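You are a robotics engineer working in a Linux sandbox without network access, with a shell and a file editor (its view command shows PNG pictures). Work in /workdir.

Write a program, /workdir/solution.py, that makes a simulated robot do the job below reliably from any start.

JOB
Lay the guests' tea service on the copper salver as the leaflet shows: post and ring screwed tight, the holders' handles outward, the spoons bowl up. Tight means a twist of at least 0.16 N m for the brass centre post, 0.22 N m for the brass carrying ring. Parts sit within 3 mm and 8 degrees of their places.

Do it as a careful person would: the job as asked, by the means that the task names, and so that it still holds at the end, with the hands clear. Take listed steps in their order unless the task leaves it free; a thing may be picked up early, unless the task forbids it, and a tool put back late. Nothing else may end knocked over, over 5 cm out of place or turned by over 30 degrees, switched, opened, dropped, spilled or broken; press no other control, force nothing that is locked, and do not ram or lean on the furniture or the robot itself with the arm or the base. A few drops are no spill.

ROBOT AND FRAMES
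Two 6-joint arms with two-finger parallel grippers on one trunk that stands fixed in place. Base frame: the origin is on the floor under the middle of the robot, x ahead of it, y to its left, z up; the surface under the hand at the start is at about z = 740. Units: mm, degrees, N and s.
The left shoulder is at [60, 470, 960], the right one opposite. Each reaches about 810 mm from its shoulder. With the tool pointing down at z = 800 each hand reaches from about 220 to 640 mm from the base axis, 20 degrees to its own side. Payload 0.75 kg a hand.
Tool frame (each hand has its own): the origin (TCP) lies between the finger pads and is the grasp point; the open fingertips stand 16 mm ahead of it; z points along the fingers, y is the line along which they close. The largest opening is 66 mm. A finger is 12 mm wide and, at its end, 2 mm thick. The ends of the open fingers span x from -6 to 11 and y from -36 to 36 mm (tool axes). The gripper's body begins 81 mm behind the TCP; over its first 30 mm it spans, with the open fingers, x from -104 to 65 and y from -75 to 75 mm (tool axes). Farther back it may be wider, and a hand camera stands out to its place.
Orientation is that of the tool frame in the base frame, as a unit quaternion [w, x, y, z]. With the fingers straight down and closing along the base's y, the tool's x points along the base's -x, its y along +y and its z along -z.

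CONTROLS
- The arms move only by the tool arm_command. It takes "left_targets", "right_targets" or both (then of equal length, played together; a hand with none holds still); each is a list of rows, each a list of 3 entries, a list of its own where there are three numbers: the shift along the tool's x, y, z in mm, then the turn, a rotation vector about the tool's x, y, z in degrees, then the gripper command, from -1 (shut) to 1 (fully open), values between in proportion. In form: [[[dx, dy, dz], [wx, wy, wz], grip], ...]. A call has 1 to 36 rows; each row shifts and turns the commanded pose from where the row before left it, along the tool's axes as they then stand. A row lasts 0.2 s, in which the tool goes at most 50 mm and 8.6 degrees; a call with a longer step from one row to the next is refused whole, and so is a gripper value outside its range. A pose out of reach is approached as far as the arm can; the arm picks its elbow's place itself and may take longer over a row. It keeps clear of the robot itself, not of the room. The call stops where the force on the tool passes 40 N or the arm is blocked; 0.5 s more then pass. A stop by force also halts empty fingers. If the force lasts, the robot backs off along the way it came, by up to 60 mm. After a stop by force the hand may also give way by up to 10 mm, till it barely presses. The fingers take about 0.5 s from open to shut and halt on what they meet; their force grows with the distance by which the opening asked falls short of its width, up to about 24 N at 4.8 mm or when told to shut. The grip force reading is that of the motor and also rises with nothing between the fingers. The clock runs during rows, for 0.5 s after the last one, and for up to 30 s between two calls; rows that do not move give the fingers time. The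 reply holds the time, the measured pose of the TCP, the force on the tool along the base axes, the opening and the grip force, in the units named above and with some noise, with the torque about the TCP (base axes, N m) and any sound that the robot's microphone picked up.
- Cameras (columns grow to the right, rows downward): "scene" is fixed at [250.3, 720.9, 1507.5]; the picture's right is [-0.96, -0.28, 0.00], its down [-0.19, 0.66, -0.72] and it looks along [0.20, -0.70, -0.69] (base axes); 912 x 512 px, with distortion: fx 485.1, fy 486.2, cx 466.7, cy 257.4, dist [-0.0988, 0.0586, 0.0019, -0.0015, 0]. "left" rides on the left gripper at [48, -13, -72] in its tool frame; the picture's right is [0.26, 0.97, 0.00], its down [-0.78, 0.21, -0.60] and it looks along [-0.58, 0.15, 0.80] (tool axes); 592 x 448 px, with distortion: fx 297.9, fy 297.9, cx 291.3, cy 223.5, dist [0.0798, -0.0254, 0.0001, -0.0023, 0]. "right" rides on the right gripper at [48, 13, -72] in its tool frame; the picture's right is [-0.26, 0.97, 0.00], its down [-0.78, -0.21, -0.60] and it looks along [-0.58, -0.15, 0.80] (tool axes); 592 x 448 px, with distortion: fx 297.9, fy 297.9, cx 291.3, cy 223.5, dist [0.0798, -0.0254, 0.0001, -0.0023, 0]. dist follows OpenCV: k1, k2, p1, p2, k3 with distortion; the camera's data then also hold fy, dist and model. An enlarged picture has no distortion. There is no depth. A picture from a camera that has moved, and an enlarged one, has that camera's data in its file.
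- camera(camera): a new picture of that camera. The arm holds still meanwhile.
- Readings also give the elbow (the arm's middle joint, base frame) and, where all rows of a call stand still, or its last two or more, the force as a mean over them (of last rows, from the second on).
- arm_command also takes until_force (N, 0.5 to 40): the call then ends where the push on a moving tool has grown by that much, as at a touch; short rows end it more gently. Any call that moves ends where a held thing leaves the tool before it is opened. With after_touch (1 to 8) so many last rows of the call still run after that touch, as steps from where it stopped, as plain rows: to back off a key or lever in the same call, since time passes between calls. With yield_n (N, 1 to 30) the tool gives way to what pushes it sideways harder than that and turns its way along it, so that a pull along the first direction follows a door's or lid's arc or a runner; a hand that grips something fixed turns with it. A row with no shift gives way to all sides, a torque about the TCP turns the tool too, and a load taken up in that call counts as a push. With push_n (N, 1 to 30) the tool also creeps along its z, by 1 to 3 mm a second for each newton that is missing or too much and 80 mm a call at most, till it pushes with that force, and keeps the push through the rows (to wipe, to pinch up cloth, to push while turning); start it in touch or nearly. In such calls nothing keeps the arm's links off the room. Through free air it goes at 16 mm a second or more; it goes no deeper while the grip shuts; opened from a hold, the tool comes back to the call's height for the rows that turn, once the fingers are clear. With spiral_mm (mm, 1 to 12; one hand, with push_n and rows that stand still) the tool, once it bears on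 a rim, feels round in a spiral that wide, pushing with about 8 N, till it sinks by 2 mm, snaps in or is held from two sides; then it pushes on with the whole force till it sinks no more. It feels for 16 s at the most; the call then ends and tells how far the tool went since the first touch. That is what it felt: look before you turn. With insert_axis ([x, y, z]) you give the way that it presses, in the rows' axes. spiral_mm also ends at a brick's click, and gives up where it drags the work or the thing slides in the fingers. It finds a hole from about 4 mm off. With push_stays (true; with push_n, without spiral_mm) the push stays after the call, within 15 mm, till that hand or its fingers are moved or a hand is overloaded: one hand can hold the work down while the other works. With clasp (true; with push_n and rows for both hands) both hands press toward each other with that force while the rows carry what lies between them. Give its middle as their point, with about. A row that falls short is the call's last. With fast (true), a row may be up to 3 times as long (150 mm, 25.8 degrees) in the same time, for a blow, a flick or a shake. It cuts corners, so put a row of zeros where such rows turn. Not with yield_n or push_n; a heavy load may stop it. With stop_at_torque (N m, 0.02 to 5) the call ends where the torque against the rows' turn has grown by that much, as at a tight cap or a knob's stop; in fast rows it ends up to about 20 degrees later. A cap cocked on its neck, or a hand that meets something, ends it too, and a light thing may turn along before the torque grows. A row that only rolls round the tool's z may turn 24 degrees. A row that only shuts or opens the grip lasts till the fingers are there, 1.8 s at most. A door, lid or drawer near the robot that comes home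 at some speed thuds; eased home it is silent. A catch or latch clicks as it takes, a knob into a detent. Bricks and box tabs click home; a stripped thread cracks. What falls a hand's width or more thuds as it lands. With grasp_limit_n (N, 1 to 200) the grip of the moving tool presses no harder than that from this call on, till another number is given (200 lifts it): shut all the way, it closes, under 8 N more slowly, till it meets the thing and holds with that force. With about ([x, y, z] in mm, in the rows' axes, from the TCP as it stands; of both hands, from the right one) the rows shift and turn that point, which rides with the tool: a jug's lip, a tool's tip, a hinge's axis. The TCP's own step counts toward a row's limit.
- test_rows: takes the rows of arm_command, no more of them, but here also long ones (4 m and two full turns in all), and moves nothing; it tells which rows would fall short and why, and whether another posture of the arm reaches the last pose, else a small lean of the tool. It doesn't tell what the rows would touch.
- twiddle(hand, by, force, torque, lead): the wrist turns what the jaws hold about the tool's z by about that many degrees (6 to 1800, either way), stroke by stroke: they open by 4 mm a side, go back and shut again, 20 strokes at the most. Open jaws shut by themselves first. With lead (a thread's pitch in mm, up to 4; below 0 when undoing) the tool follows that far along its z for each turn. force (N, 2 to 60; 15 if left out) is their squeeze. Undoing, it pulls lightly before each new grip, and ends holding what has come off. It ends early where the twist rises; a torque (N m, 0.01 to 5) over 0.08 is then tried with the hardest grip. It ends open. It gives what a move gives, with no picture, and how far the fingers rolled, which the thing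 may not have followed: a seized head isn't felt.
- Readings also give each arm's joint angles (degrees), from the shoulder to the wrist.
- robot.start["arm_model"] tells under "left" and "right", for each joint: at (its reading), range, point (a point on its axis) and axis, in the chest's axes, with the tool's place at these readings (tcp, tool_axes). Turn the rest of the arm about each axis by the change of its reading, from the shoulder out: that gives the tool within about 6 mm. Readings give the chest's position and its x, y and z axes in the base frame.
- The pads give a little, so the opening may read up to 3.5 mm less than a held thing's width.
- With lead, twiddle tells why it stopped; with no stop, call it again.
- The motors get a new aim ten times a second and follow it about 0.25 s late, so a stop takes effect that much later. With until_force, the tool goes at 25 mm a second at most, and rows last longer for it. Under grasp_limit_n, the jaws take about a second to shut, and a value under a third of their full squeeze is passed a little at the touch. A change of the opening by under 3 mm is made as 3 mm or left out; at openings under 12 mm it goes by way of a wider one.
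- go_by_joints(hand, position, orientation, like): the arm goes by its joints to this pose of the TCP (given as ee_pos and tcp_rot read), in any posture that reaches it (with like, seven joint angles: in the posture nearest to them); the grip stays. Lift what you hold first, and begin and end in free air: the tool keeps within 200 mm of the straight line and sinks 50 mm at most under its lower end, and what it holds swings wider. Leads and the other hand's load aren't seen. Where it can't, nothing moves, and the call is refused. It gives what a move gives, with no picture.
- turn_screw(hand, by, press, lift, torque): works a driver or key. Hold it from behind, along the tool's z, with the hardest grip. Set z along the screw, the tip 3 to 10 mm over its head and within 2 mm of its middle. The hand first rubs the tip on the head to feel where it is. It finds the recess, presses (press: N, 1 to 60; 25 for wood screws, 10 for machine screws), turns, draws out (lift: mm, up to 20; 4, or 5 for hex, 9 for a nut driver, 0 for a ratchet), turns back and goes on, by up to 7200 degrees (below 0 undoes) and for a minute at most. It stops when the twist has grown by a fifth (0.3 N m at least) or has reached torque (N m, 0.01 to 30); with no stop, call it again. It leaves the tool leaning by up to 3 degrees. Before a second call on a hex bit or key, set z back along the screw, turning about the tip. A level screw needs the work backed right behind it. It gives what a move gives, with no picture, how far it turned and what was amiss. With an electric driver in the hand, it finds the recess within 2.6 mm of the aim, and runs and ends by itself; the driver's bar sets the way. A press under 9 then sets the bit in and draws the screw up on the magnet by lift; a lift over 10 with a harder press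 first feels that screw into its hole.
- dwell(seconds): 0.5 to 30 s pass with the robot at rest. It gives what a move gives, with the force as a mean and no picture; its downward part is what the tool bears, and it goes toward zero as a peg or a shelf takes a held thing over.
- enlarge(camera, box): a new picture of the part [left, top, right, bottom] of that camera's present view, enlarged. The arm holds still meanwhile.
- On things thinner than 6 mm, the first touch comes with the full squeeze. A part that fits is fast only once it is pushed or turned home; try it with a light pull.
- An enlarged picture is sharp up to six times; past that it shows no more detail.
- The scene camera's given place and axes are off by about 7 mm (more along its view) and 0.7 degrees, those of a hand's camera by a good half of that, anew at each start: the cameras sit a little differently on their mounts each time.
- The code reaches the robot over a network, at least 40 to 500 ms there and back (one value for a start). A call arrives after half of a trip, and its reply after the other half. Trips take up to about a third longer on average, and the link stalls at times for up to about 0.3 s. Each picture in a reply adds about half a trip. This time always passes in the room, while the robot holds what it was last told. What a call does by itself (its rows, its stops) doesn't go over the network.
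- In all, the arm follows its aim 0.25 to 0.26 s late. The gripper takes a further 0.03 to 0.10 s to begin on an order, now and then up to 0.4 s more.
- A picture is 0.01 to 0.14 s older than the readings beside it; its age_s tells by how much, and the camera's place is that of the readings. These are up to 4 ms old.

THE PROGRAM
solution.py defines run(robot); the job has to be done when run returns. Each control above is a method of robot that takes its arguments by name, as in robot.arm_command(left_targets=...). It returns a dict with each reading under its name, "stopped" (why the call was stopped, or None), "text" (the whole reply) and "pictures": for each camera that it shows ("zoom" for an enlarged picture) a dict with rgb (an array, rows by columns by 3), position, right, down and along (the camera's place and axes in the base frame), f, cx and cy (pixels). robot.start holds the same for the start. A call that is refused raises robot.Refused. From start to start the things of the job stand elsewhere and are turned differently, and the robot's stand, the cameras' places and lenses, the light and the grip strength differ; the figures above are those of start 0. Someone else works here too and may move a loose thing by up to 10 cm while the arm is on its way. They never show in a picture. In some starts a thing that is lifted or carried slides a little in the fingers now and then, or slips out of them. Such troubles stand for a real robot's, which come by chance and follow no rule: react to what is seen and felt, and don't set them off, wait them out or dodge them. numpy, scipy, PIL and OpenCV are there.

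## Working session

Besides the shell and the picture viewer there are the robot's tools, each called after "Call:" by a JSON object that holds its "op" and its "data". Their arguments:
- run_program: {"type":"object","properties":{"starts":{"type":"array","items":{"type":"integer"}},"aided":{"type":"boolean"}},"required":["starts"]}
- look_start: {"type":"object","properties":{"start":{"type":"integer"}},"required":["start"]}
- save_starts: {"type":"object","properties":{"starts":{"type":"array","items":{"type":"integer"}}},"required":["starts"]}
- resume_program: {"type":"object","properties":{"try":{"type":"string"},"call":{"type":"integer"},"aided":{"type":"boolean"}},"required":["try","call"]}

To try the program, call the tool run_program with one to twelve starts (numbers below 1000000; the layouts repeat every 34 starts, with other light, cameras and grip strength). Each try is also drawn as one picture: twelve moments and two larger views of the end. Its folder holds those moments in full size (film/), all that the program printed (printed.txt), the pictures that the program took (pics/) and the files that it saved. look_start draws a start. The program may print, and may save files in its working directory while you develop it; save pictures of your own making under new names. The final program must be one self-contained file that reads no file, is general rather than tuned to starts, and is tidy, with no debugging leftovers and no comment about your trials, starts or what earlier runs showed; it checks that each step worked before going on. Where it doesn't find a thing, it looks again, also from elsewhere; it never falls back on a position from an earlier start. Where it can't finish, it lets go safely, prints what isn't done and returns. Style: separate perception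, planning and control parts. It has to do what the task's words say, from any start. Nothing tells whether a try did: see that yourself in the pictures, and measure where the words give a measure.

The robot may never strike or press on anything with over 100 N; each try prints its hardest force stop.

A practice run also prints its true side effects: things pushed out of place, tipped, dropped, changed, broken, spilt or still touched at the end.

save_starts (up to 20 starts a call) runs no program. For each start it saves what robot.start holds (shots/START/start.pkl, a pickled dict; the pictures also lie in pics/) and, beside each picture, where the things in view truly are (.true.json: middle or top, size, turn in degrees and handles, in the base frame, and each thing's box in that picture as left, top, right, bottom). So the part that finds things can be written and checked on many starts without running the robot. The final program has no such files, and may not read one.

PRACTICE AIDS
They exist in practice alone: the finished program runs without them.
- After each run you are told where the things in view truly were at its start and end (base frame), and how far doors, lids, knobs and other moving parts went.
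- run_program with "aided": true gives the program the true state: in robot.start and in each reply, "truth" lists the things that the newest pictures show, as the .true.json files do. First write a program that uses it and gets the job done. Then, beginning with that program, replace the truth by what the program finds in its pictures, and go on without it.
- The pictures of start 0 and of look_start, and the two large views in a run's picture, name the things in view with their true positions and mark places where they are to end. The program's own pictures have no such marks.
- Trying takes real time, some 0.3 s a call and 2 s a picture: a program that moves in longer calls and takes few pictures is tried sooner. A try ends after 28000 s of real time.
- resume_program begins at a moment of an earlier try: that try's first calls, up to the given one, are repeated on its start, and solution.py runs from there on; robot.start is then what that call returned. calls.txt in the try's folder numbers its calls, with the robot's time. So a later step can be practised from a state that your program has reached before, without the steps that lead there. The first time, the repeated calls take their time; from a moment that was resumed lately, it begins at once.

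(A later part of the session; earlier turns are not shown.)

```bash
cd /workdir; ls runs | tail -20; wc -l src/*.py
```

```text
003_start2
004_start2
005_start16
005_start2
005_start5
006_start2
007_start2
008_start2
009_start2
010_start2
011_start2
012_start2
013_start2
013_start7
   186 src/a_geometry.py
   306 src/b_models.py
   484 src/c_perception.py
   458 src/d_planning.py
   188 src/e_control.py
   267 src/f_job.py
  1889 total
```

```bash
cd /workdir; tail -40 runs/013_start2/out.txt | cut -c1-260; echo ------; tail -40 runs/013_start7/out.txt | cut -c1-260
```

```text
[186 423s 35c]  locate left True mat [385.01 119.37   0.14   0.38  -3.31  -0.1 ] trim [-0.49  0.53 -0.12 -0.02 -0.03  0.01] tool [387. 115. 843.]
[190 449s 35c]    slide 22.0 err [ 2.1  -0.21 -0.45] [ 0.2  -0.01 -0.33] F [1.3, -1.7, -1.2] mid [ 0.14 -1.27 -0.03 -0.07 -0.07  0.09] play [0.22 0.76 0.28 0.06 0.27 0.34]
[192 451s 35c]    settle 2 err [-0.48  0.05 -0.03] play [0.2  0.81 0.33 0.06 0.27 0.34]
[193 453s 35c]    grip 0 gap 27.0 33.2
[194 454s 35c]    twist 20 0.09 roll -55 [385.27 116.34 843.15] F [-7.2, 7.5, 7.9] 27.3
[195 455s 35c]    twist 20 0.07 roll -35 [385.43 116.38 842.91] F [-7.0, 7.4, 8.1] 27.3
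[196 456s 35c]    twist 20 0.03 roll -16 [385.67 116.41 842.77] F [-7.9, 8.3, 8.2] 27.0
[197 457s 35c]    twist 20 0.05 roll 3 [385.99 116.44 842.54] F [-6.5, 5.6, 7.9] 27.0
[198 458s 35c]    twist 20 0.24 roll 21 [386.16 116.2  842.36] F [-4.4, 5.0, 6.8] 27.3
[199 459s 35c]    twist 6 0.28 roll 25 [386.26 116.17 842.23] F [-7.4, 7.0, 7.4] 27.3
[200 460s 35c]    twist 6 0.27 roll 29 [386.41 115.46 841.92] F [-7.9, 7.7, 6.5] 27.3
[201 461s 35c]    twist 6 0.23 roll 33 [386.51 114.69 841.77] F [-6.6, 6.0, 6.6] 27.0
[202 462s 35c]    twist 6 0.33 roll 36 [386.53 114.27 841.56] F [-7.1, 6.0, 5.7] 27.0
[203 462s 35c]    twist 6 0.29 roll 40 [386.53 114.05 841.63] F [-7.2, 7.0, 5.8] 27.0
[204 463s 35c]    twist 6 0.42 roll 43 [386.38 113.74 841.47] F [-6.3, 6.3, 5.4] 27.0
[206 465s 35c]    grip 44.0 gap 44.0 0.1
[207 467s 35c]    slide 70.0 err [ 0.2   0.33 -0.83] [ 0.27  0.29 -0.32] F [-2.1, 2.3, -1.2] mid [ 0.14 -1.37  0.11 -0.07 -0.24  0.09] play [0.2  0.91 0.25 0.06 0.18 0.34]
[208 467s 35c]  locate left True mat [385.03 119.35   0.13   0.78  -3.34  -0.05] trim [-0.04 -0.94 -0.11  0.02  0.03  0.03] tool [391. 109. 916.]
[208 467s 36c]   refine post [386.  118.7 759.5] t1.7 y174 moved [ 5.3  0.3 -3.4] sup 0.68 [[115.0, 165.0]]
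[208 467s 36c] checkpoint 208
[208 467s 36c] plan ('dish', '[253.2 -76.7 750.7] t0.6 y0', 'left', np.float64(0.1), None)
[208 467s 36c]  grip (np.int64(9), 'w', array(18), array([254.89, -79.63, 785.62]), array([-0.01,  0.01, -1.  ]))
[211 472s 36c]  locate left True mat [385.02 119.34   0.14   0.79  -3.46  -0.04] trim [ 0.19  0.23  0.06  0.01 -0.01 -0.02] tool [256. -81. 828.]
[211 472s 36c]   refine dish [253.2 -79.  751.6] t0.2 y-4 moved [ 0.  -2.3  1. ] sup 0.49 [[252.0, 510.0]]
Traceback (most recent call last):
  File "solution.py", line 1968, in run
    try: main(TAP)
         ~~~~^^^^^
  File "solution.py", line 1977, in main
    rest(job)
    ~~~~^^^^^
  File "solution.py", line 1989, in rest
    job.transfer(plan,name)
    ~~~~~~~~~~~~^^^^^^^^^^^
  File "solution.py", line 1872, in transfer
    grasp = self.take(plan)
  File "solution.py", line 1764, in take
    raise Setback(f"the {thing.kind.name} isn't where it was")
<run_path>.Setback: the dish isn't where it was
[211 472s 36c] end
------
[185 460s 33c]    twist 13 0.02 roll 165 [442.76 113.34 842.69] F [-4.2, 3.2, 3.9] 26.9
[187 462s 33c]    grip 44.0 gap 43.9 0.1
[189 466s 34c]  locate left True mat [436.95 121.43   0.29   5.84  -8.42  -1.06] trim [-0.44  0.7   0.03 -0.07  0.01 -0.07] tool [442. 113. 841.]
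[193 492s 34c]    slide 22.0 err [-0.38 -0.94 -0.17] [ 0.22  0.18 -0.53] F [4.8, -5.7, -0.8] mid [-0.07 -1.39 -0.12  0.05 -0.2   0.64] play [0.09 0.69 0.24 0.07 0.07 0.5 ]
[194 493s 34c]    settle 1 err [ 0.42  0.11 -0.07] play [0.07 0.69 0.24 0.07 0.07 0.5 ]
[195 495s 34c]    grip 0 gap 27.1 33.6
[196 496s 34c]    twist 20 0.06 roll -56 [443.49 113.16 843.14] F [-4.1, 3.2, 5.6] 27.1
[197 498s 34c]    twist 20 0.02 roll -37 [443.58 112.99 843.03] F [-6.5, 4.8, 5.3] 27.1
[198 499s 34c]    twist 20 0.04 roll -17 [443.68 112.86 842.86] F [-5.8, 4.6, 6.4] 27.1
[199 500s 34c]    twist 20 0.03 roll 2 [443.8  112.71 842.78] F [-2.1, 1.8, 7.2] 27.1
[200 502s 34c]    twist 20 0.1 roll 21 [443.81 112.62 842.64] F [-2.7, 2.9, 7.3] 27.1
[201 503s 34c]    twist 20 0.32 roll 39 [443.71 112.67 842.62] F [-2.3, 2.7, 6.8] 27.1
[202 504s 34c]    twist 6 0.36 roll 42 [443.64 112.65 842.62] F [-3.4, 2.3, 6.0] 27.1
[203 505s 34c]    twist 6 0.29 roll 46 [443.64 112.58 842.63] F [-2.7, 1.5, 6.2] 27.1
[204 506s 34c]    twist 6 0.41 roll 49 [443.64 112.29 842.46] F [-3.3, 1.3, 4.2] 27.2
[206 508s 34c]    grip 44.0 gap 44.2 0.1
[207 511s 34c]    slide 70.0 err [-0.28 -0.21 -2.79] [ 0.12  0.1  -0.44] F [5.2, -5.5, 1.2] mid [-0.07 -1.46 -0.18  0.05 -0.13  0.64] play [0.12 0.74 0.27 0.07 0.12 0.5 ]
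[208 511s 34c]  locate left True mat [436.96 121.47   0.29   6.63  -8.37  -1.04] trim [ 0.19 -0.65 -0.34 -0.05  0.01 -0.05] tool [445. 111. 916.]
[208 511s 34c]   refine post [443.7 113.9 762.2] t0.4 y177 moved [ 0.6  0.8 -1.3] sup 0.66 [[114.0, 170.0]]
[208 511s 34c] checkpoint 208
[208 511s 35c] plan ('dish', '[296.1 -62.3 751.4] t0.3 y-2', 'left', np.float64(0.1), None)
[208 511s 35c]  grip (np.int64(9), 'w', array(18), array([297.04, -59.61, 786.44]), array([-0.,  0., -1.]))
[211 520s 35c]  locate left True mat [436.92 121.47   0.29   6.66  -8.48  -1.04] trim [-0.37 -0.02  0.03 -0.    0.02  0.02] tool [300. -64. 831.]
[211 520s 35c]   refine dish [296.  -64.8 751.9] t1.2 y-6 moved [-0.1 -2.5  0.5] sup 0.45 [[216.0, 478.0]]
Traceback (most recent call last):
  File "solution.py", line 1968, in run
    try: main(TAP)
         ~~~~^^^^^
  File "solution.py", line 1977, in main
    rest(job)
    ~~~~^^^^^
  File "solution.py", line 1989, in rest
    job.transfer(plan,name)
    ~~~~~~~~~~~~^^^^^^^^^^^
  File "solution.py", line 1872, in transfer
    grasp = self.take(plan)
  File "solution.py", line 1764, in take
    raise Setback(f"the {thing.kind.name} isn't where it was")
<run_path>.Setback: the dish isn't where it was
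[211 520s 35c] end
```

```bash
cd /workdir; cat src/a_geometry.py src/b_models.py
```

```text
"""Lays the tea service on the copper salver, in the order of the leaflet.

The parts of the program: geometry, the models of the things, perception (edge fitting in the hand cameras, which
also calibrates the arms), planning (grasps, set-downs and paths), control (the soft arms) and the job itself.
Lengths are in mm and angles in radians; a pose is a 4 x 4 matrix in the robot's base frame.
"""
import functools
import itertools

import cv2
import numpy as np
from scipy.spatial import ConvexHull, cKDTree
from scipy.spatial.transform import Rotation

# ======================================================================================================================
# Geometry
# ======================================================================================================================

DEG = np.pi / 180
X, Y, Z = 0, 1, 2
UP = np.array([0.0, 0.0, 1.0])


def turn(axis, angle):
    """Pose(s) turned about one of the coordinate axes."""
    angle = np.asarray(angle, float)
    i, j = (axis + 1) % 3, (axis + 2) % 3
    pose = np.zeros(angle.shape + (4, 4))
    pose[..., axis, axis] = pose[..., 3, 3] = 1
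    pose[..., i, i] = pose[..., j, j] = np.cos(angle)
    pose[..., j, i] = np.sin(angle)
    pose[..., i, j] = -np.sin(angle)
    return pose


def shift(x=0.0, y=0.0, z=0.0):
    """Pose(s) shifted along the coordinate axes."""
    offset = np.stack(np.broadcast_arrays(x, y, z), -1)
    pose = np.tile(np.eye(4), offset.shape[:-1] + (1, 1))
    pose[..., :3, 3] = offset
    return pose


def to_pose(step):
    """Pose(s) from a shift and a rotation vector, six numbers each."""
    step = np.asarray(step, float)
    pose = shift(step[..., 0], step[..., 1], step[..., 2])
    pose[..., :3, :3] = Rotation.from_rotvec(step[..., 3:].reshape(-1, 3)).as_matrix().reshape(step.shape[:-1] + (3, 3))
    return pose


def to_step(pose):
    """The inverse of to_pose."""
    spin = Rotation.from_matrix(pose[..., :3, :3].reshape(-1, 3, 3)).as_rotvec().reshape(pose.shape[:-2] + (3,))
    return np.concatenate([pose[..., :3, 3], spin], -1)


def inverse(pose):
    back = np.zeros_like(pose)
    back[..., :3, :3] = np.swapaxes(pose[..., :3, :3], -1, -2)
    back[..., :3, 3:] = -back[..., :3, :3] @ pose[..., :3, 3:]
    back[..., 3, 3] = 1
    return back


def carry(pose, points):
    """One point, or rows of points, moved by the pose(s)."""
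    points = np.asarray(points)
    if points.ndim == 1:
        return pose[..., :3, :3] @ points + pose[..., :3, 3]
    return points @ np.swapaxes(pose[..., :3, :3], -1, -2) + pose[..., None, :3, 3]


def turned_about(point, spin):
    """The motion(s) that turn by a rotation vector about a point."""
    motion = to_pose(np.concatenate([np.zeros_like(spin), spin], -1))
    motion[..., :3, 3] = point - (motion[..., :3, :3] @ np.asarray(point, float)[..., None])[..., 0]
    return motion


def norm(vectors):
    return np.sqrt(np.sum(np.square(vectors), -1))


def unit(vectors):
    return vectors / (norm(vectors)[..., None] + 1e-12)


def wrap(angle, period=2 * np.pi):
    return (angle + period / 2) % period - period / 2


def tilt_of(pose):
    return np.arccos(np.clip(pose[..., 2, 2], -1, 1))


def yaw_of(pose):
    return np.arctan2(pose[..., 1, 0], pose[..., 0, 0])


def grid(*ranges):
    """All combinations of the values, as one flat array for each range."""
    return [axis.ravel() for axis in np.meshgrid(*ranges, indexing="ij")]


def circle(count):
    return np.arange(count) * 2 * np.pi / count


def sparse(points, spacing):
    """One of the points from each cell of a grid."""
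    return points[np.unique(np.round(points / spacing), axis=0, return_index=True)[1]]


# The arm: waist, shoulder, elbow, forearm roll, wrist pitch, wrist roll.
SIDE = {"left": 1, "right": -1}
SHOULDER = {hand: np.array([60.0, 470.0 * side, 960.0]) for hand, side in SIDE.items()}
ELBOW_OFFSET, UPPER_ARM, FOREARM, HAND_LENGTH = 59.55, 300.0, 300.0, 199.7
UPPER_SPAN, UPPER_CRANK = np.hypot(ELBOW_OFFSET, UPPER_ARM), np.arctan2(ELBOW_OFFSET, UPPER_ARM)
FULL_OPENING, FINGERTIP = 66.0, 16.0
CAMERA_MOUNT = {
    "left": shift(48.3, -12.8, -72.05) @ turn(Z, -104.86 * DEG) @ turn(X, 36.61 * DEG) @ turn(Z, np.pi),
    "right": shift(48.3, 12.8, -72.67) @ turn(Z, -75.14 * DEG) @ turn(X, 36.61 * DEG) @ turn(Z, np.pi),
}


def joint_frames(hand, q):
    """The frames of the six joints and that of the tool."""
    waist = shift(*SHOULDER[hand]) @ turn(Z, q[..., 0])
    shoulder = waist @ turn(Y, q[..., 1])
    elbow = shoulder @ shift(ELBOW_OFFSET, 0, UPPER_ARM) @ turn(Y, q[..., 2])
    forearm = elbow @ shift(z=FOREARM) @ turn(Z, q[..., 3])
    wrist = forearm @ turn(Y, q[..., 4])
    roll = wrist @ turn(Z, q[..., 5])
    return waist, shoulder, elbow, forearm, wrist, roll, roll @ shift(z=HAND_LENGTH)


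def tool_pose(hand, q):
    return joint_frames(hand, q)[-1]


def joint_axes(frames):
    """A point on each joint's axis, and the direction of that axis."""
    points = np.stack([frame[..., :3, 3] for frame in frames[:6]], -2)
    return points, np.stack([frame[..., :3, axis] for frame, axis in zip(frames, (Z, Y, Y, Z, Y, Z))], -2)


def jacobian(hand, q, point):
    """How a point that rides with the tool shifts, and how the tool turns, for each joint's motion."""
    points, axes = joint_axes(joint_frames(hand, q))
    return np.vstack([np.cross(axes, point - points).T, axes.T])


def weight_torques(hand, q):
    """The torque (N m) that the arm's own weight puts on each joint."""
    frames = joint_frames(hand, q)
    points, axes = joint_axes(frames)
    loads = ((0.8, points[..., 1:3, :].mean(-2), 2), (0.8, points[..., 2:4, :].mean(-2), 3),
             (0.9, carry(frames[-1], [-12.0, 0.0, -110.0]), 6))
    torques = np.zeros(q.shape)
    for mass, centre, joints in loads:
        levers = np.cross(centre[..., None, :] - points, -9.81e-3 * mass * UP)
        torques[..., :joints] += np.sum(levers * axes, -1)[..., :joints]
    return torques


def wrist_of(pose):
    return pose[..., :3, 3] - HAND_LENGTH * pose[..., :3, 2]


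def joints_for(hand, pose):
    """The joint angles for the tool pose(s), elbow up; NaN where the arm is too short."""
    reach = wrist_of(pose) - SHOULDER[hand]
    cosine = (np.sum(reach ** 2, -1) - UPPER_SPAN ** 2 - FOREARM ** 2) / (2 * UPPER_SPAN * FOREARM)
    bend = np.arccos(np.where(np.abs(cosine) < 1, cosine, np.nan))
    waist = np.arctan2(reach[..., 1], reach[..., 0])
    shoulder = (np.arctan2(norm(reach[..., :2]), reach[..., 2]) - UPPER_CRANK
                - np.arctan2(FOREARM * np.sin(bend), UPPER_SPAN + FOREARM * cosine))
    return with_wrist(waist, shoulder, bend + UPPER_CRANK, pose)


def with_wrist(waist, shoulder, elbow, pose):
    """All six joint angles, the last three chosen to give the tool the pose's orientation."""
    rest = turn(Y, -shoulder - elbow) @ turn(Z, -waist) @ pose
    return np.stack(np.broadcast_arrays(waist, shoulder, elbow, np.arctan2(rest[..., 1, 2], rest[..., 0, 2]),
                                        tilt_of(rest), np.arctan2(rest[..., 2, 1], -rest[..., 2, 0])), -1)


# ======================================================================================================================
# Models of the things and of the gripper
# ======================================================================================================================

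TABLE_Z, MAT_Z = 740.0, 752.0
MAT_EXTENT = np.array([[-149.0, -359.0], [168.4, 357.4]])      # in the mat's frame, whose origin is under the salver
LEAFLET_FOOT, LEAFLET_SPAN = 198.0, (-260.0, 345.0)            # the strip behind the mat in which the leaflet leans
SALVER_RADIUS, SALVER_FLOOR = 126.0, 4.0
EDGE_SPACING = 1.5


class Piece:
    """A turned piece: its profile (radius, height) runs from below, round the outside, to the top."""

    def __init__(self, profile, place=np.eye(4), solid=True, clarity=1.0, crease=25 * DEG):
        self.profile, self.place = np.array(profile, float), place
        self.solid, self.clarity, self.crease = solid, clarity, crease
        self.steps = np.diff(self.profile, axis=0)
        self.normals = unit(np.column_stack([self.steps[:, 1], -self.steps[:, 0]]))

    def rims(self):
        """Samples of its circular edges: point, tangent, the normals of both faces, whether sharp, clarity."""
        linear, rows = self.place[:3, :3], []
        for (radius, height), below, above in zip(self.profile[1:-1], self.normals[:-1], self.normals[1:]):
            angle = circle(max(10, int(2 * np.pi * radius * norm(linear[:, 0]) / EDGE_SPACING)))
            out = np.column_stack([np.cos(angle), np.sin(angle), 0 * angle])
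            faces = [(out * across + UP * along) @ np.linalg.inv(linear) for across, along in (below, above)]
            sharp = np.full(len(angle), below @ above < np.cos(self.crease))
            rows.append(np.column_stack([carry(self.place, out * radius + UP * height), np.cross(UP, out) @ linear.T,
                                         *faces, sharp, np.full(len(angle), self.clarity)]))
        return rows

    def flanks(self):
        """Samples along its sides, whose outline depends on the view: radius, height, direction, side, clarity."""
        rows = []
        for start, step in zip(self.profile, self.steps):
            count = int(round(norm(step) / EDGE_SPACING)) if abs(step[1]) > 0.01 else 0
            rows += [(*(start + step * (i + 0.5) / count), *step, side, self.clarity)
                     for i in range(count) for side in (-1, 1)]
        return np.array(rows).reshape(-1, 6)

    def skin(self, spacing):
        points = []
        for start, step in zip(self.profile, self.steps):
            for radius, height in np.linspace(start, start + step, int(norm(step) / spacing) + 1, endpoint=False):
                angle = circle(int(2 * np.pi * radius / spacing) + 2)
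                points.append(np.column_stack([radius * np.cos(angle), radius * np.sin(angle), height + 0 * angle]))
        return carry(self.place, np.vstack(points + [[[0, 0, self.profile[-1, 1]]]]))


def rod(start, end, radius):
    """A round bar in the x-z plane."""
    dx, dz = np.subtract(end, start)
    return Piece([(radius, 0), (radius, np.hypot(dx, dz))], shift(start[0], 0, start[1]) @ turn(Y, np.arctan2(dx, dz)))


def line(start, end, faces=(UP, UP), sharp=True, spacing=EDGE_SPACING):
    """Samples of a straight edge, in the form of Piece.rims."""
    start, end = np.array(start, float), np.array(end, float)
    points = np.linspace(start, end, max(2, int(norm(end - start) / spacing)))
    return np.column_stack([points, np.tile([*unit(end - start), *faces[0], *faces[1], sharp, 1], (len(points), 1))])


class Shape:
    """The edges that a rigid thing shows to a camera, and what it hides from it."""

    def __init__(self, pieces=(), lines=()):
        self.pieces = list(pieces)
        self.rims = np.vstack([rows for piece in self.pieces for rows in piece.rims()] + list(lines))
        self.places = np.array([piece.place for piece in self.pieces]).reshape(-1, 4, 4)
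        self.backs = np.linalg.inv(self.places)
        flanks = [np.insert(piece.flanks(), 0, i, 1) for i, piece in enumerate(self.pieces)]
        self.flanks = np.vstack(flanks + [np.zeros((0, 7))])
        self.cones = np.array([(i, *(start - 0.15 * normal), *step) for i, piece in enumerate(self.pieces) if piece.solid
                               for start, step, normal in zip(piece.profile, piece.steps, piece.normals)]).reshape(-1, 5)
        self.centre = (self.rims[:, :3].min(0) + self.rims[:, :3].max(0)) / 2
        self.radius = norm(self.rims[:, :3] - self.centre).max() + 1

    def edges(self, eye, spacing):
        """The edge samples that are seen from the eye, about `spacing` apart: points, tangents, clarity."""
        rims, flanks = (rows[(np.arange(len(rows)) * 0.618034) % 1 < EDGE_SPACING / spacing]
                        for rows in (self.rims, self.flanks))
        first, second = (np.sum(rims[:, i:i + 3] * (eye - rims[:, :3]), 1) > 0 for i in (6, 9))
        rims = rims[(first != second) | (first & (rims[:, 12] > 0))]
        index = flanks[:, 0].astype(int)
        radius, height, widening, rise, side, clarity = flanks[:, 1:].T
        local = carry(self.backs, eye)[index]
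        cosine = (radius + widening / rise * (local[:, 2] - height)) / (norm(local[:, :2]) + 1e-9)
        angle = np.arctan2(local[:, 1], local[:, 0]) + side * np.arccos(np.clip(cosine, -1, 1))
        points, tangents = (np.einsum("nij,nj->ni", self.places[index, :3, :3],
                                      np.column_stack([r * np.cos(angle), r * np.sin(angle), z]))
                            for r, z in ((radius, height), (widening, rise)))
        outline = np.column_stack([points + self.places[index, :3, 3], tangents, clarity])[np.abs(cosine) < 1]
        samples = np.vstack([rims[:, [0, 1, 2, 3, 4, 5, 13]], outline])
        return samples[~self.hides(samples[:, :3], eye)]

    def hides(self, points, eye):
        """Whether the thing stands between the eye and each of the points."""
        rays = points - eye
        nearest = np.clip(rays @ (self.centre - eye) / np.sum(rays ** 2, 1), 0, 1)
        hidden = norm(eye + nearest[:, None] * rays - self.centre) < self.radius
        if not hidden.any():
            return hidden
        index = self.cones[:, 0].astype(int)
        radius, height, widening, rise = self.cones[:, 1:].T
        rise = np.where(np.abs(rise) < 1e-3, 1e-3, rise)
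        ex, ey, ez = carry(self.backs, eye)[index].T
        dx, dy, dz = (rays[hidden] @ self.backs[index, axis, :3].T for axis in (X, Y, Z))
        at_eye, growth = radius + widening / rise * (ez - height), widening / rise * dz
        a, b = dx * dx + dy * dy - growth ** 2 + 1e-12, dx * ex + dy * ey - at_eye * growth
        square = b * b - a * (ex * ex + ey * ey - at_eye ** 2)
        root, end, hit = np.sqrt(np.maximum(square, 0)), 1 - 0.8 / norm(rays[hidden])[:, None], False
        for along in ((-b - root) / a, (-b + root) / a):
            level = (ez + along * dz - height) / rise
            hit = hit | ((square > 0) & (level >= 0) & (level <= 1) & (along > 0) & (along < end)).any(1)
        hidden[hidden] = hit
        return hidden


class Blocks:
    """A body made of convex blocks, each given by its corners."""

    def __init__(self, blocks):
        self.corners = np.vstack(blocks).astype(float)
        hulls = [ConvexHull(block) for block in blocks]
        self.faces = [np.unique(hull.equations.round(4), axis=0).astype(np.float32) for hull in hulls]
        self.triangles = np.vstack([hull.points[hull.simplices] for hull in hulls])

    def contains(self, points, margin=0.0):
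        return np.any([(points @ faces[:, :3].T + faces[:, 3]).max(1) < margin for faces in self.faces], 0)

    def hides(self, points, eye, margin):
        hidden = np.zeros(len(points), bool)
        for faces in self.faces:
            rate = (points - eye) @ faces[:, :3].T
            crossing = (margin - faces[:, :3] @ eye - faces[:, 3]) / np.where(rate == 0, 1e-9, rate)
            enters, leaves = np.where(rate < 0, crossing, 0).max(1), np.where(rate >= 0, crossing, 1).min(1)
            hidden |= np.maximum(enters, 0) < np.minimum(leaves, 1)
        return hidden

    def skin(self, spacing):
        """Points on its surface, the corners among them."""
        points = []
        for triangle in self.triangles:
            count = int(norm(triangle - np.roll(triangle, 1, 0)).max() / spacing * 2) + 2
            a, b = grid(np.arange(count + 1), np.arange(count + 1))
            points.append(np.column_stack([a, b, count - a - b])[a + b <= count] @ triangle / count)
        points = np.vstack(points)
        return np.vstack([self.corners, sparse(points[~self.contains(points, -0.5)], spacing)])


def box(xs, ys, zs):
    return np.column_stack(grid(xs, ys, zs))


# The finger on the +y side, with y counted from half the opening. Sections: z, least and most x, least and most y.
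FINGER_SECTIONS = np.array([(16, -1.6, 8.5, 0.3, 2.3), (-20, -14.2, 16, 3.9, 17.3), (-37, -21, 20, 5.4, 24),
                            (-45, -28, 28, 6, 26), (-55, -29, 29, 7, 26), (-60, -21, 21, 7, 26), (-75, -20, 20, 7, 26)])
FINGER = Blocks([np.vstack([box(row[1:3], row[3:], row[:1]) for row in FINGER_SECTIONS[a:b]])
                 for a, b in ((0, 3), (2, 6), (5, 7))])
FINGER_OUTLINE = [(16, 17.33, -20), (8.46, 2.28, 16), (8.46, 0.57, 16), (-1.54, 0.57, 16), (-20.9, 5.82, -40)]
GRIPPER_BODY = {hand: Blocks([
    box((-18, 18), (-75, 75), (-98, -74)), box((-30, 30), (-75, 75), (-101, -95)), box((-38, 15), (-22, 22), (-135, -88)),
    box((18, 45), (-9 * side, -18 * side), (-89, -81)),
    np.array([(x, y * side, z) for x, z in ((54, -69), (65, -81), (52, -93), (41, -80)) for y in (-4, -24)]),
    np.array([(x, y, z) for x, z in ((-101, -95), (-111, -117), (-76, -139), (-38, -139), (-38, -116)) for y in (-23, 23)]),
    np.vstack([box((-42, 42), (-20, 20), (-225, -133)), box((-20, 20), (-42, 42), (-225, -133))])])
    for hand, side in SIDE.items()}
FINGER_SKIN, BODY_SKIN = FINGER.skin(5.5), {hand: body.skin(12) for hand, body in GRIPPER_BODY.items()}
FOREARM_SKIN = Piece([(28, -200), (28, 0)]).skin(25)


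def on_finger(points, opening):
    """Points of the tool frame, in the frame of the finger on their side."""
    folded = points.copy()
    folded[..., 1] = np.abs(folded[..., 1]) - opening / 2
    return folded


def fingers_hide(points, eye, opening, margin):
    return np.any([FINGER.hides(points * flip - [0, opening / 2, 0], eye * flip - [0, opening / 2, 0], margin)
                   for flip in np.array([[1, 1, 1], [1, -1, 1]])], 0)


def fingers_shape(opening):
    outlines = [np.add(FINGER_OUTLINE, [0, opening / 2, 0]) * [1, side, 1] for side in (1, -1)]
    return Shape(lines=[line(a, b, (-UP, -UP)) for outline in outlines for a, b in zip(outline, outline[1:])])


class Site:
    """A place to pinch a thing: the point between the pads, the width, and the ways that the fingers may close.

    `headings` are the directions of the closing line about the thing's axis. `depth` tells how far the fingertips pass
    the point, and `aside` where it lies along the tool's x. `hold` is the cost of an insecure grip, and `swivel` that of
    each radian the tool leans. The grip may come out wider by `slack`, as on a curved wall, and the open fingers have
    `spare` more room than the width.
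    """

    def __init__(self, point, width, headings=(0.0,), depth=11.0, hold=0.0, swivel=0.5, aside=3.0, slack=0.0, spare=16.0):
        self.point, self.width, self.headings, self.depth = np.array(point, float), width, headings, depth
        self.hold, self.swivel, self.aside, self.slack = hold, swivel, aside, slack
        self.opening = min(width + spare, FULL_OPENING)


class Kind:
    """A kind of part. `rests` are its leans when it lies loose, and `period` the turn that maps it onto itself."""

    def __init__(self, name, count, pieces, sites, rests, period=0.0, lines=(), bulk=None):
        self.name, self.count, self.sites, self.rests, self.period = name, count, sites, rests, period
        self.shape = Shape(pieces, lines)
        self.skin, self.fine_skin = (np.vstack([piece.skin(step) for piece in bulk or pieces]) for step in (4.5, 1.8))
        hull = ConvexHull(self.skin)
        self.hull, self.faces = self.skin[hull.vertices], hull.equations[::4]
        self.height = self.skin[:, 2].max()
        self.templates = {}


def make_mat():
    (x0, y0), (x1, y1) = MAT_EXTENT
    corners, lines = np.array([(x0, y0, 0), (x1, y0, 0), (x1, y1, 0), (x0, y1, 0), (x0, y0, 0)]), []
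    for a, b in zip(corners, corners[1:]):
        out, down = unit(np.cross(b - a, UP)), (TABLE_Z - MAT_Z) * UP
        lines += [line(a, b, (UP, out), False), line(a + down, b + down, (-UP, out), False)]
    return Shape([Piece([(0, 0), (11, 0), (11, 32), (4.6, 32), (4.6, 2)], place) for place in STANDS], lines)


def make_salver():
    pieces = [Piece([(0, 0), (120, 0), (126, 13.6), (123, 13.6), (118, 4), (0, 4)]),
              Piece([(17, 4), (16, 4), (14, 12), (4, 12), (4, 21), (3, 22), (0, 22)])]
    pieces += [Piece([(25, 0), (24, 0), (24, 7), (22, 7), (21, 0)], seat) for seat in SEATS]
    return Shape(pieces + [Piece([(8.5, 0), (7.5, 0), (7.5, 40), (6.2, 40), (5.2, 20)], tube) for tube in TUBES])


def make_holder():
    body = [(0, 0), (20, 0), (20, 10), (28, 10), (28, 42)]
    bends = [(28, 17), (44, 17.8), (48.3, 22), (48.3, 35), (44.3, 40), (28, 39.8)]
    handle = [rod(a, b, 2.4) for a, b in zip(bends, bends[1:])]
    walls = [Site([26.7 * np.cos(a), 26.7 * np.sin(a), 37], 2.6, [a, a + np.pi], 6, 1.5, 1.0, slack=3.0, spare=13)
             for a in np.outer([1, -1], [90, 120, 135, 145, 150, 155, 160]).ravel() * DEG]
    return Kind("holder", 4, [Piece(body + [(26.3, 42), (25.4, 40.7), (25.4, 12.5), (0, 12.5)])] + handle,
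                [Site((0, 0, 31), 56, circle(24)), Site((0, 0, 36), 56, circle(24), 6, 0.4)] + walls, (0, 90, 180), 2 * np.pi,
                bulk=[Piece(body + [(25.4, 42)])] + handle)


def make_glass():
    body = [(0, 0), (17.5, 0), (22.4, 6), (24.4, 17), (20.5, 45.5), (21, 55.5), (24.8, 71.6), (28.5, 86)]
    band = Piece([(27.0, 81.6), (27.4, 81.5), (28.5, 86), (28.1, 86.1), (27.0, 81.6), (27.4, 81.5)], crease=np.pi)
    return Kind("glass", 4, [Piece(body, solid=False, clarity=0.35, crease=np.pi), band],
                [Site((0, 0, 82), 57, depth=12, swivel=1.5), Site((0, 0, 50), 41.5, depth=9, hold=0.7, swivel=0.2)],
                (0, 86, 180), bulk=[Piece(body + [(27, 86)])])


def make_lid():
    profile = [(0, 0), (24, 0), (24, 5.9), (29, 5.9), (29, 7.4), (22, 14.2), (13, 18.6), (3.5, 21), (6.4, 24.9),
               (6.4, 32.9), (2.2, 37), (0, 37)]
    return Kind("lid", 4, [Piece(profile)], [Site((0, 0, 29), 12.8, depth=6),
                                             Site((0, 0, 6.6), 58, depth=4, hold=1.5)], (0, 131))


def make_post():
    profile = [(0, 0), (13.5, 0), (12.6, 12), (8, 12), (6, 18), (6, 66), (14, 66), (14, 82), (4, 82), (4, 123), (3, 124),
               (0, 124)]
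    return Kind("post", 1, [Piece(profile)], [Site((0, 0, 74), 28, aside=0)], (0, 90))


def make_ring():
    angle = np.arange(14) * np.pi / 6
    hoop = Piece(np.column_stack([16.8 + 3.3 * np.cos(angle), 3.3 * np.sin(angle)]), shift(z=33) @ turn(X, np.pi / 2),
                 crease=np.pi)
    sites = [Site((0, 0, 33), 40.2, (0, np.pi), depth, hold, aside=aside)
             for depth, hold, aside in ((12, 0, 0), (20, 0.4, 0), (3, 1, 1), (3, 1, 6))]
    return Kind("ring", 1, [Piece([(0, 0), (11, 0), (9, 12), (4.8, 16), (0, 16)]), hoop], sites, (0, 99), np.pi)


def make_dish():
    outside, tube = [(0, 0), (26, 0), (33.7, 6.6), (38, 22)], [(9, 2), (9, 34), (4.6, 34), (4.6, 1)]
    return Kind("dish", 1, [Piece(outside + [(36.9, 22), (32.7, 7.5), (25.2, 2)] + tube)],
                [Site((0, 0, 27), 18, depth=8)], (0, 158))


def make_spoon():
    angle = np.linspace(-np.pi / 2, np.pi / 2, 11)
    bowl = Piece(np.column_stack([9.5 * np.cos(angle), 90 + 15 * np.sin(angle)]), np.diag([1, 0.25, 1, 1]), crease=np.pi)
    stem = [(3.6, 0), (4, 28), (2.3, 76)]
    lines = [line((sx * r0, sy * 1.25, z0), (sx * r1, sy * 1.25, z1), ((sx, 0, 0), (0, sy, 0)), False)
             for (r0, z0), (r1, z1) in zip(stem, stem[1:]) for sx in (1, -1) for sy in (1, -1)]
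    flat = (np.pi / 2, -np.pi / 2)
    sites = [Site((0, 0, 90), 4.8, flat, 10, spare=27), Site((0, 0, 92), 4.8, flat, 5, 1.0, spare=27),
             Site((0, 0, 90), 19, (0, np.pi), 1, 6.0)]
    return Kind("spoon", 4, [bowl], sites, (0, 90), np.pi,
                lines, [bowl, Piece(stem, np.diag([1, 0.3, 1, 1]))])


STANDS = shift(144.6, -135.0 - 42.0 * np.arange(4))
SEATS = turn(Z, circle(4)) @ shift(80, 0, SALVER_FLOOR)
TUBES = turn(Z, circle(4) + np.pi / 4) @ shift(94, 0, SALVER_FLOOR) @ turn(Z, np.pi / 2)
MAT, SALVER = make_mat(), make_salver()
MAT_SKIN, SALVER_SKIN = (np.vstack([piece.skin(4.5) for piece in shape.pieces]) for shape in (MAT, SALVER))
SALVER_SKIN = SALVER_SKIN[SALVER_SKIN[:, 2] > SALVER_FLOOR + 1]
SPOON_SPIN = 0.0        # the leaflet turns the hollow of each bowl along a radius of the salver
POST, DISH, RING, HOLDER = make_post(), make_dish(), make_ring(), make_holder()
GLASS, LID, SPOON = make_glass(), make_lid(), make_spoon()
KINDS = (POST, DISH, RING, HOLDER, GLASS, LID, SPOON)
HANDLE_EDGES = np.array([(x, y, 40, 1, 0, 0, 1) for x in np.arange(30, 48) for y in (-2.4, 2.4)])
```

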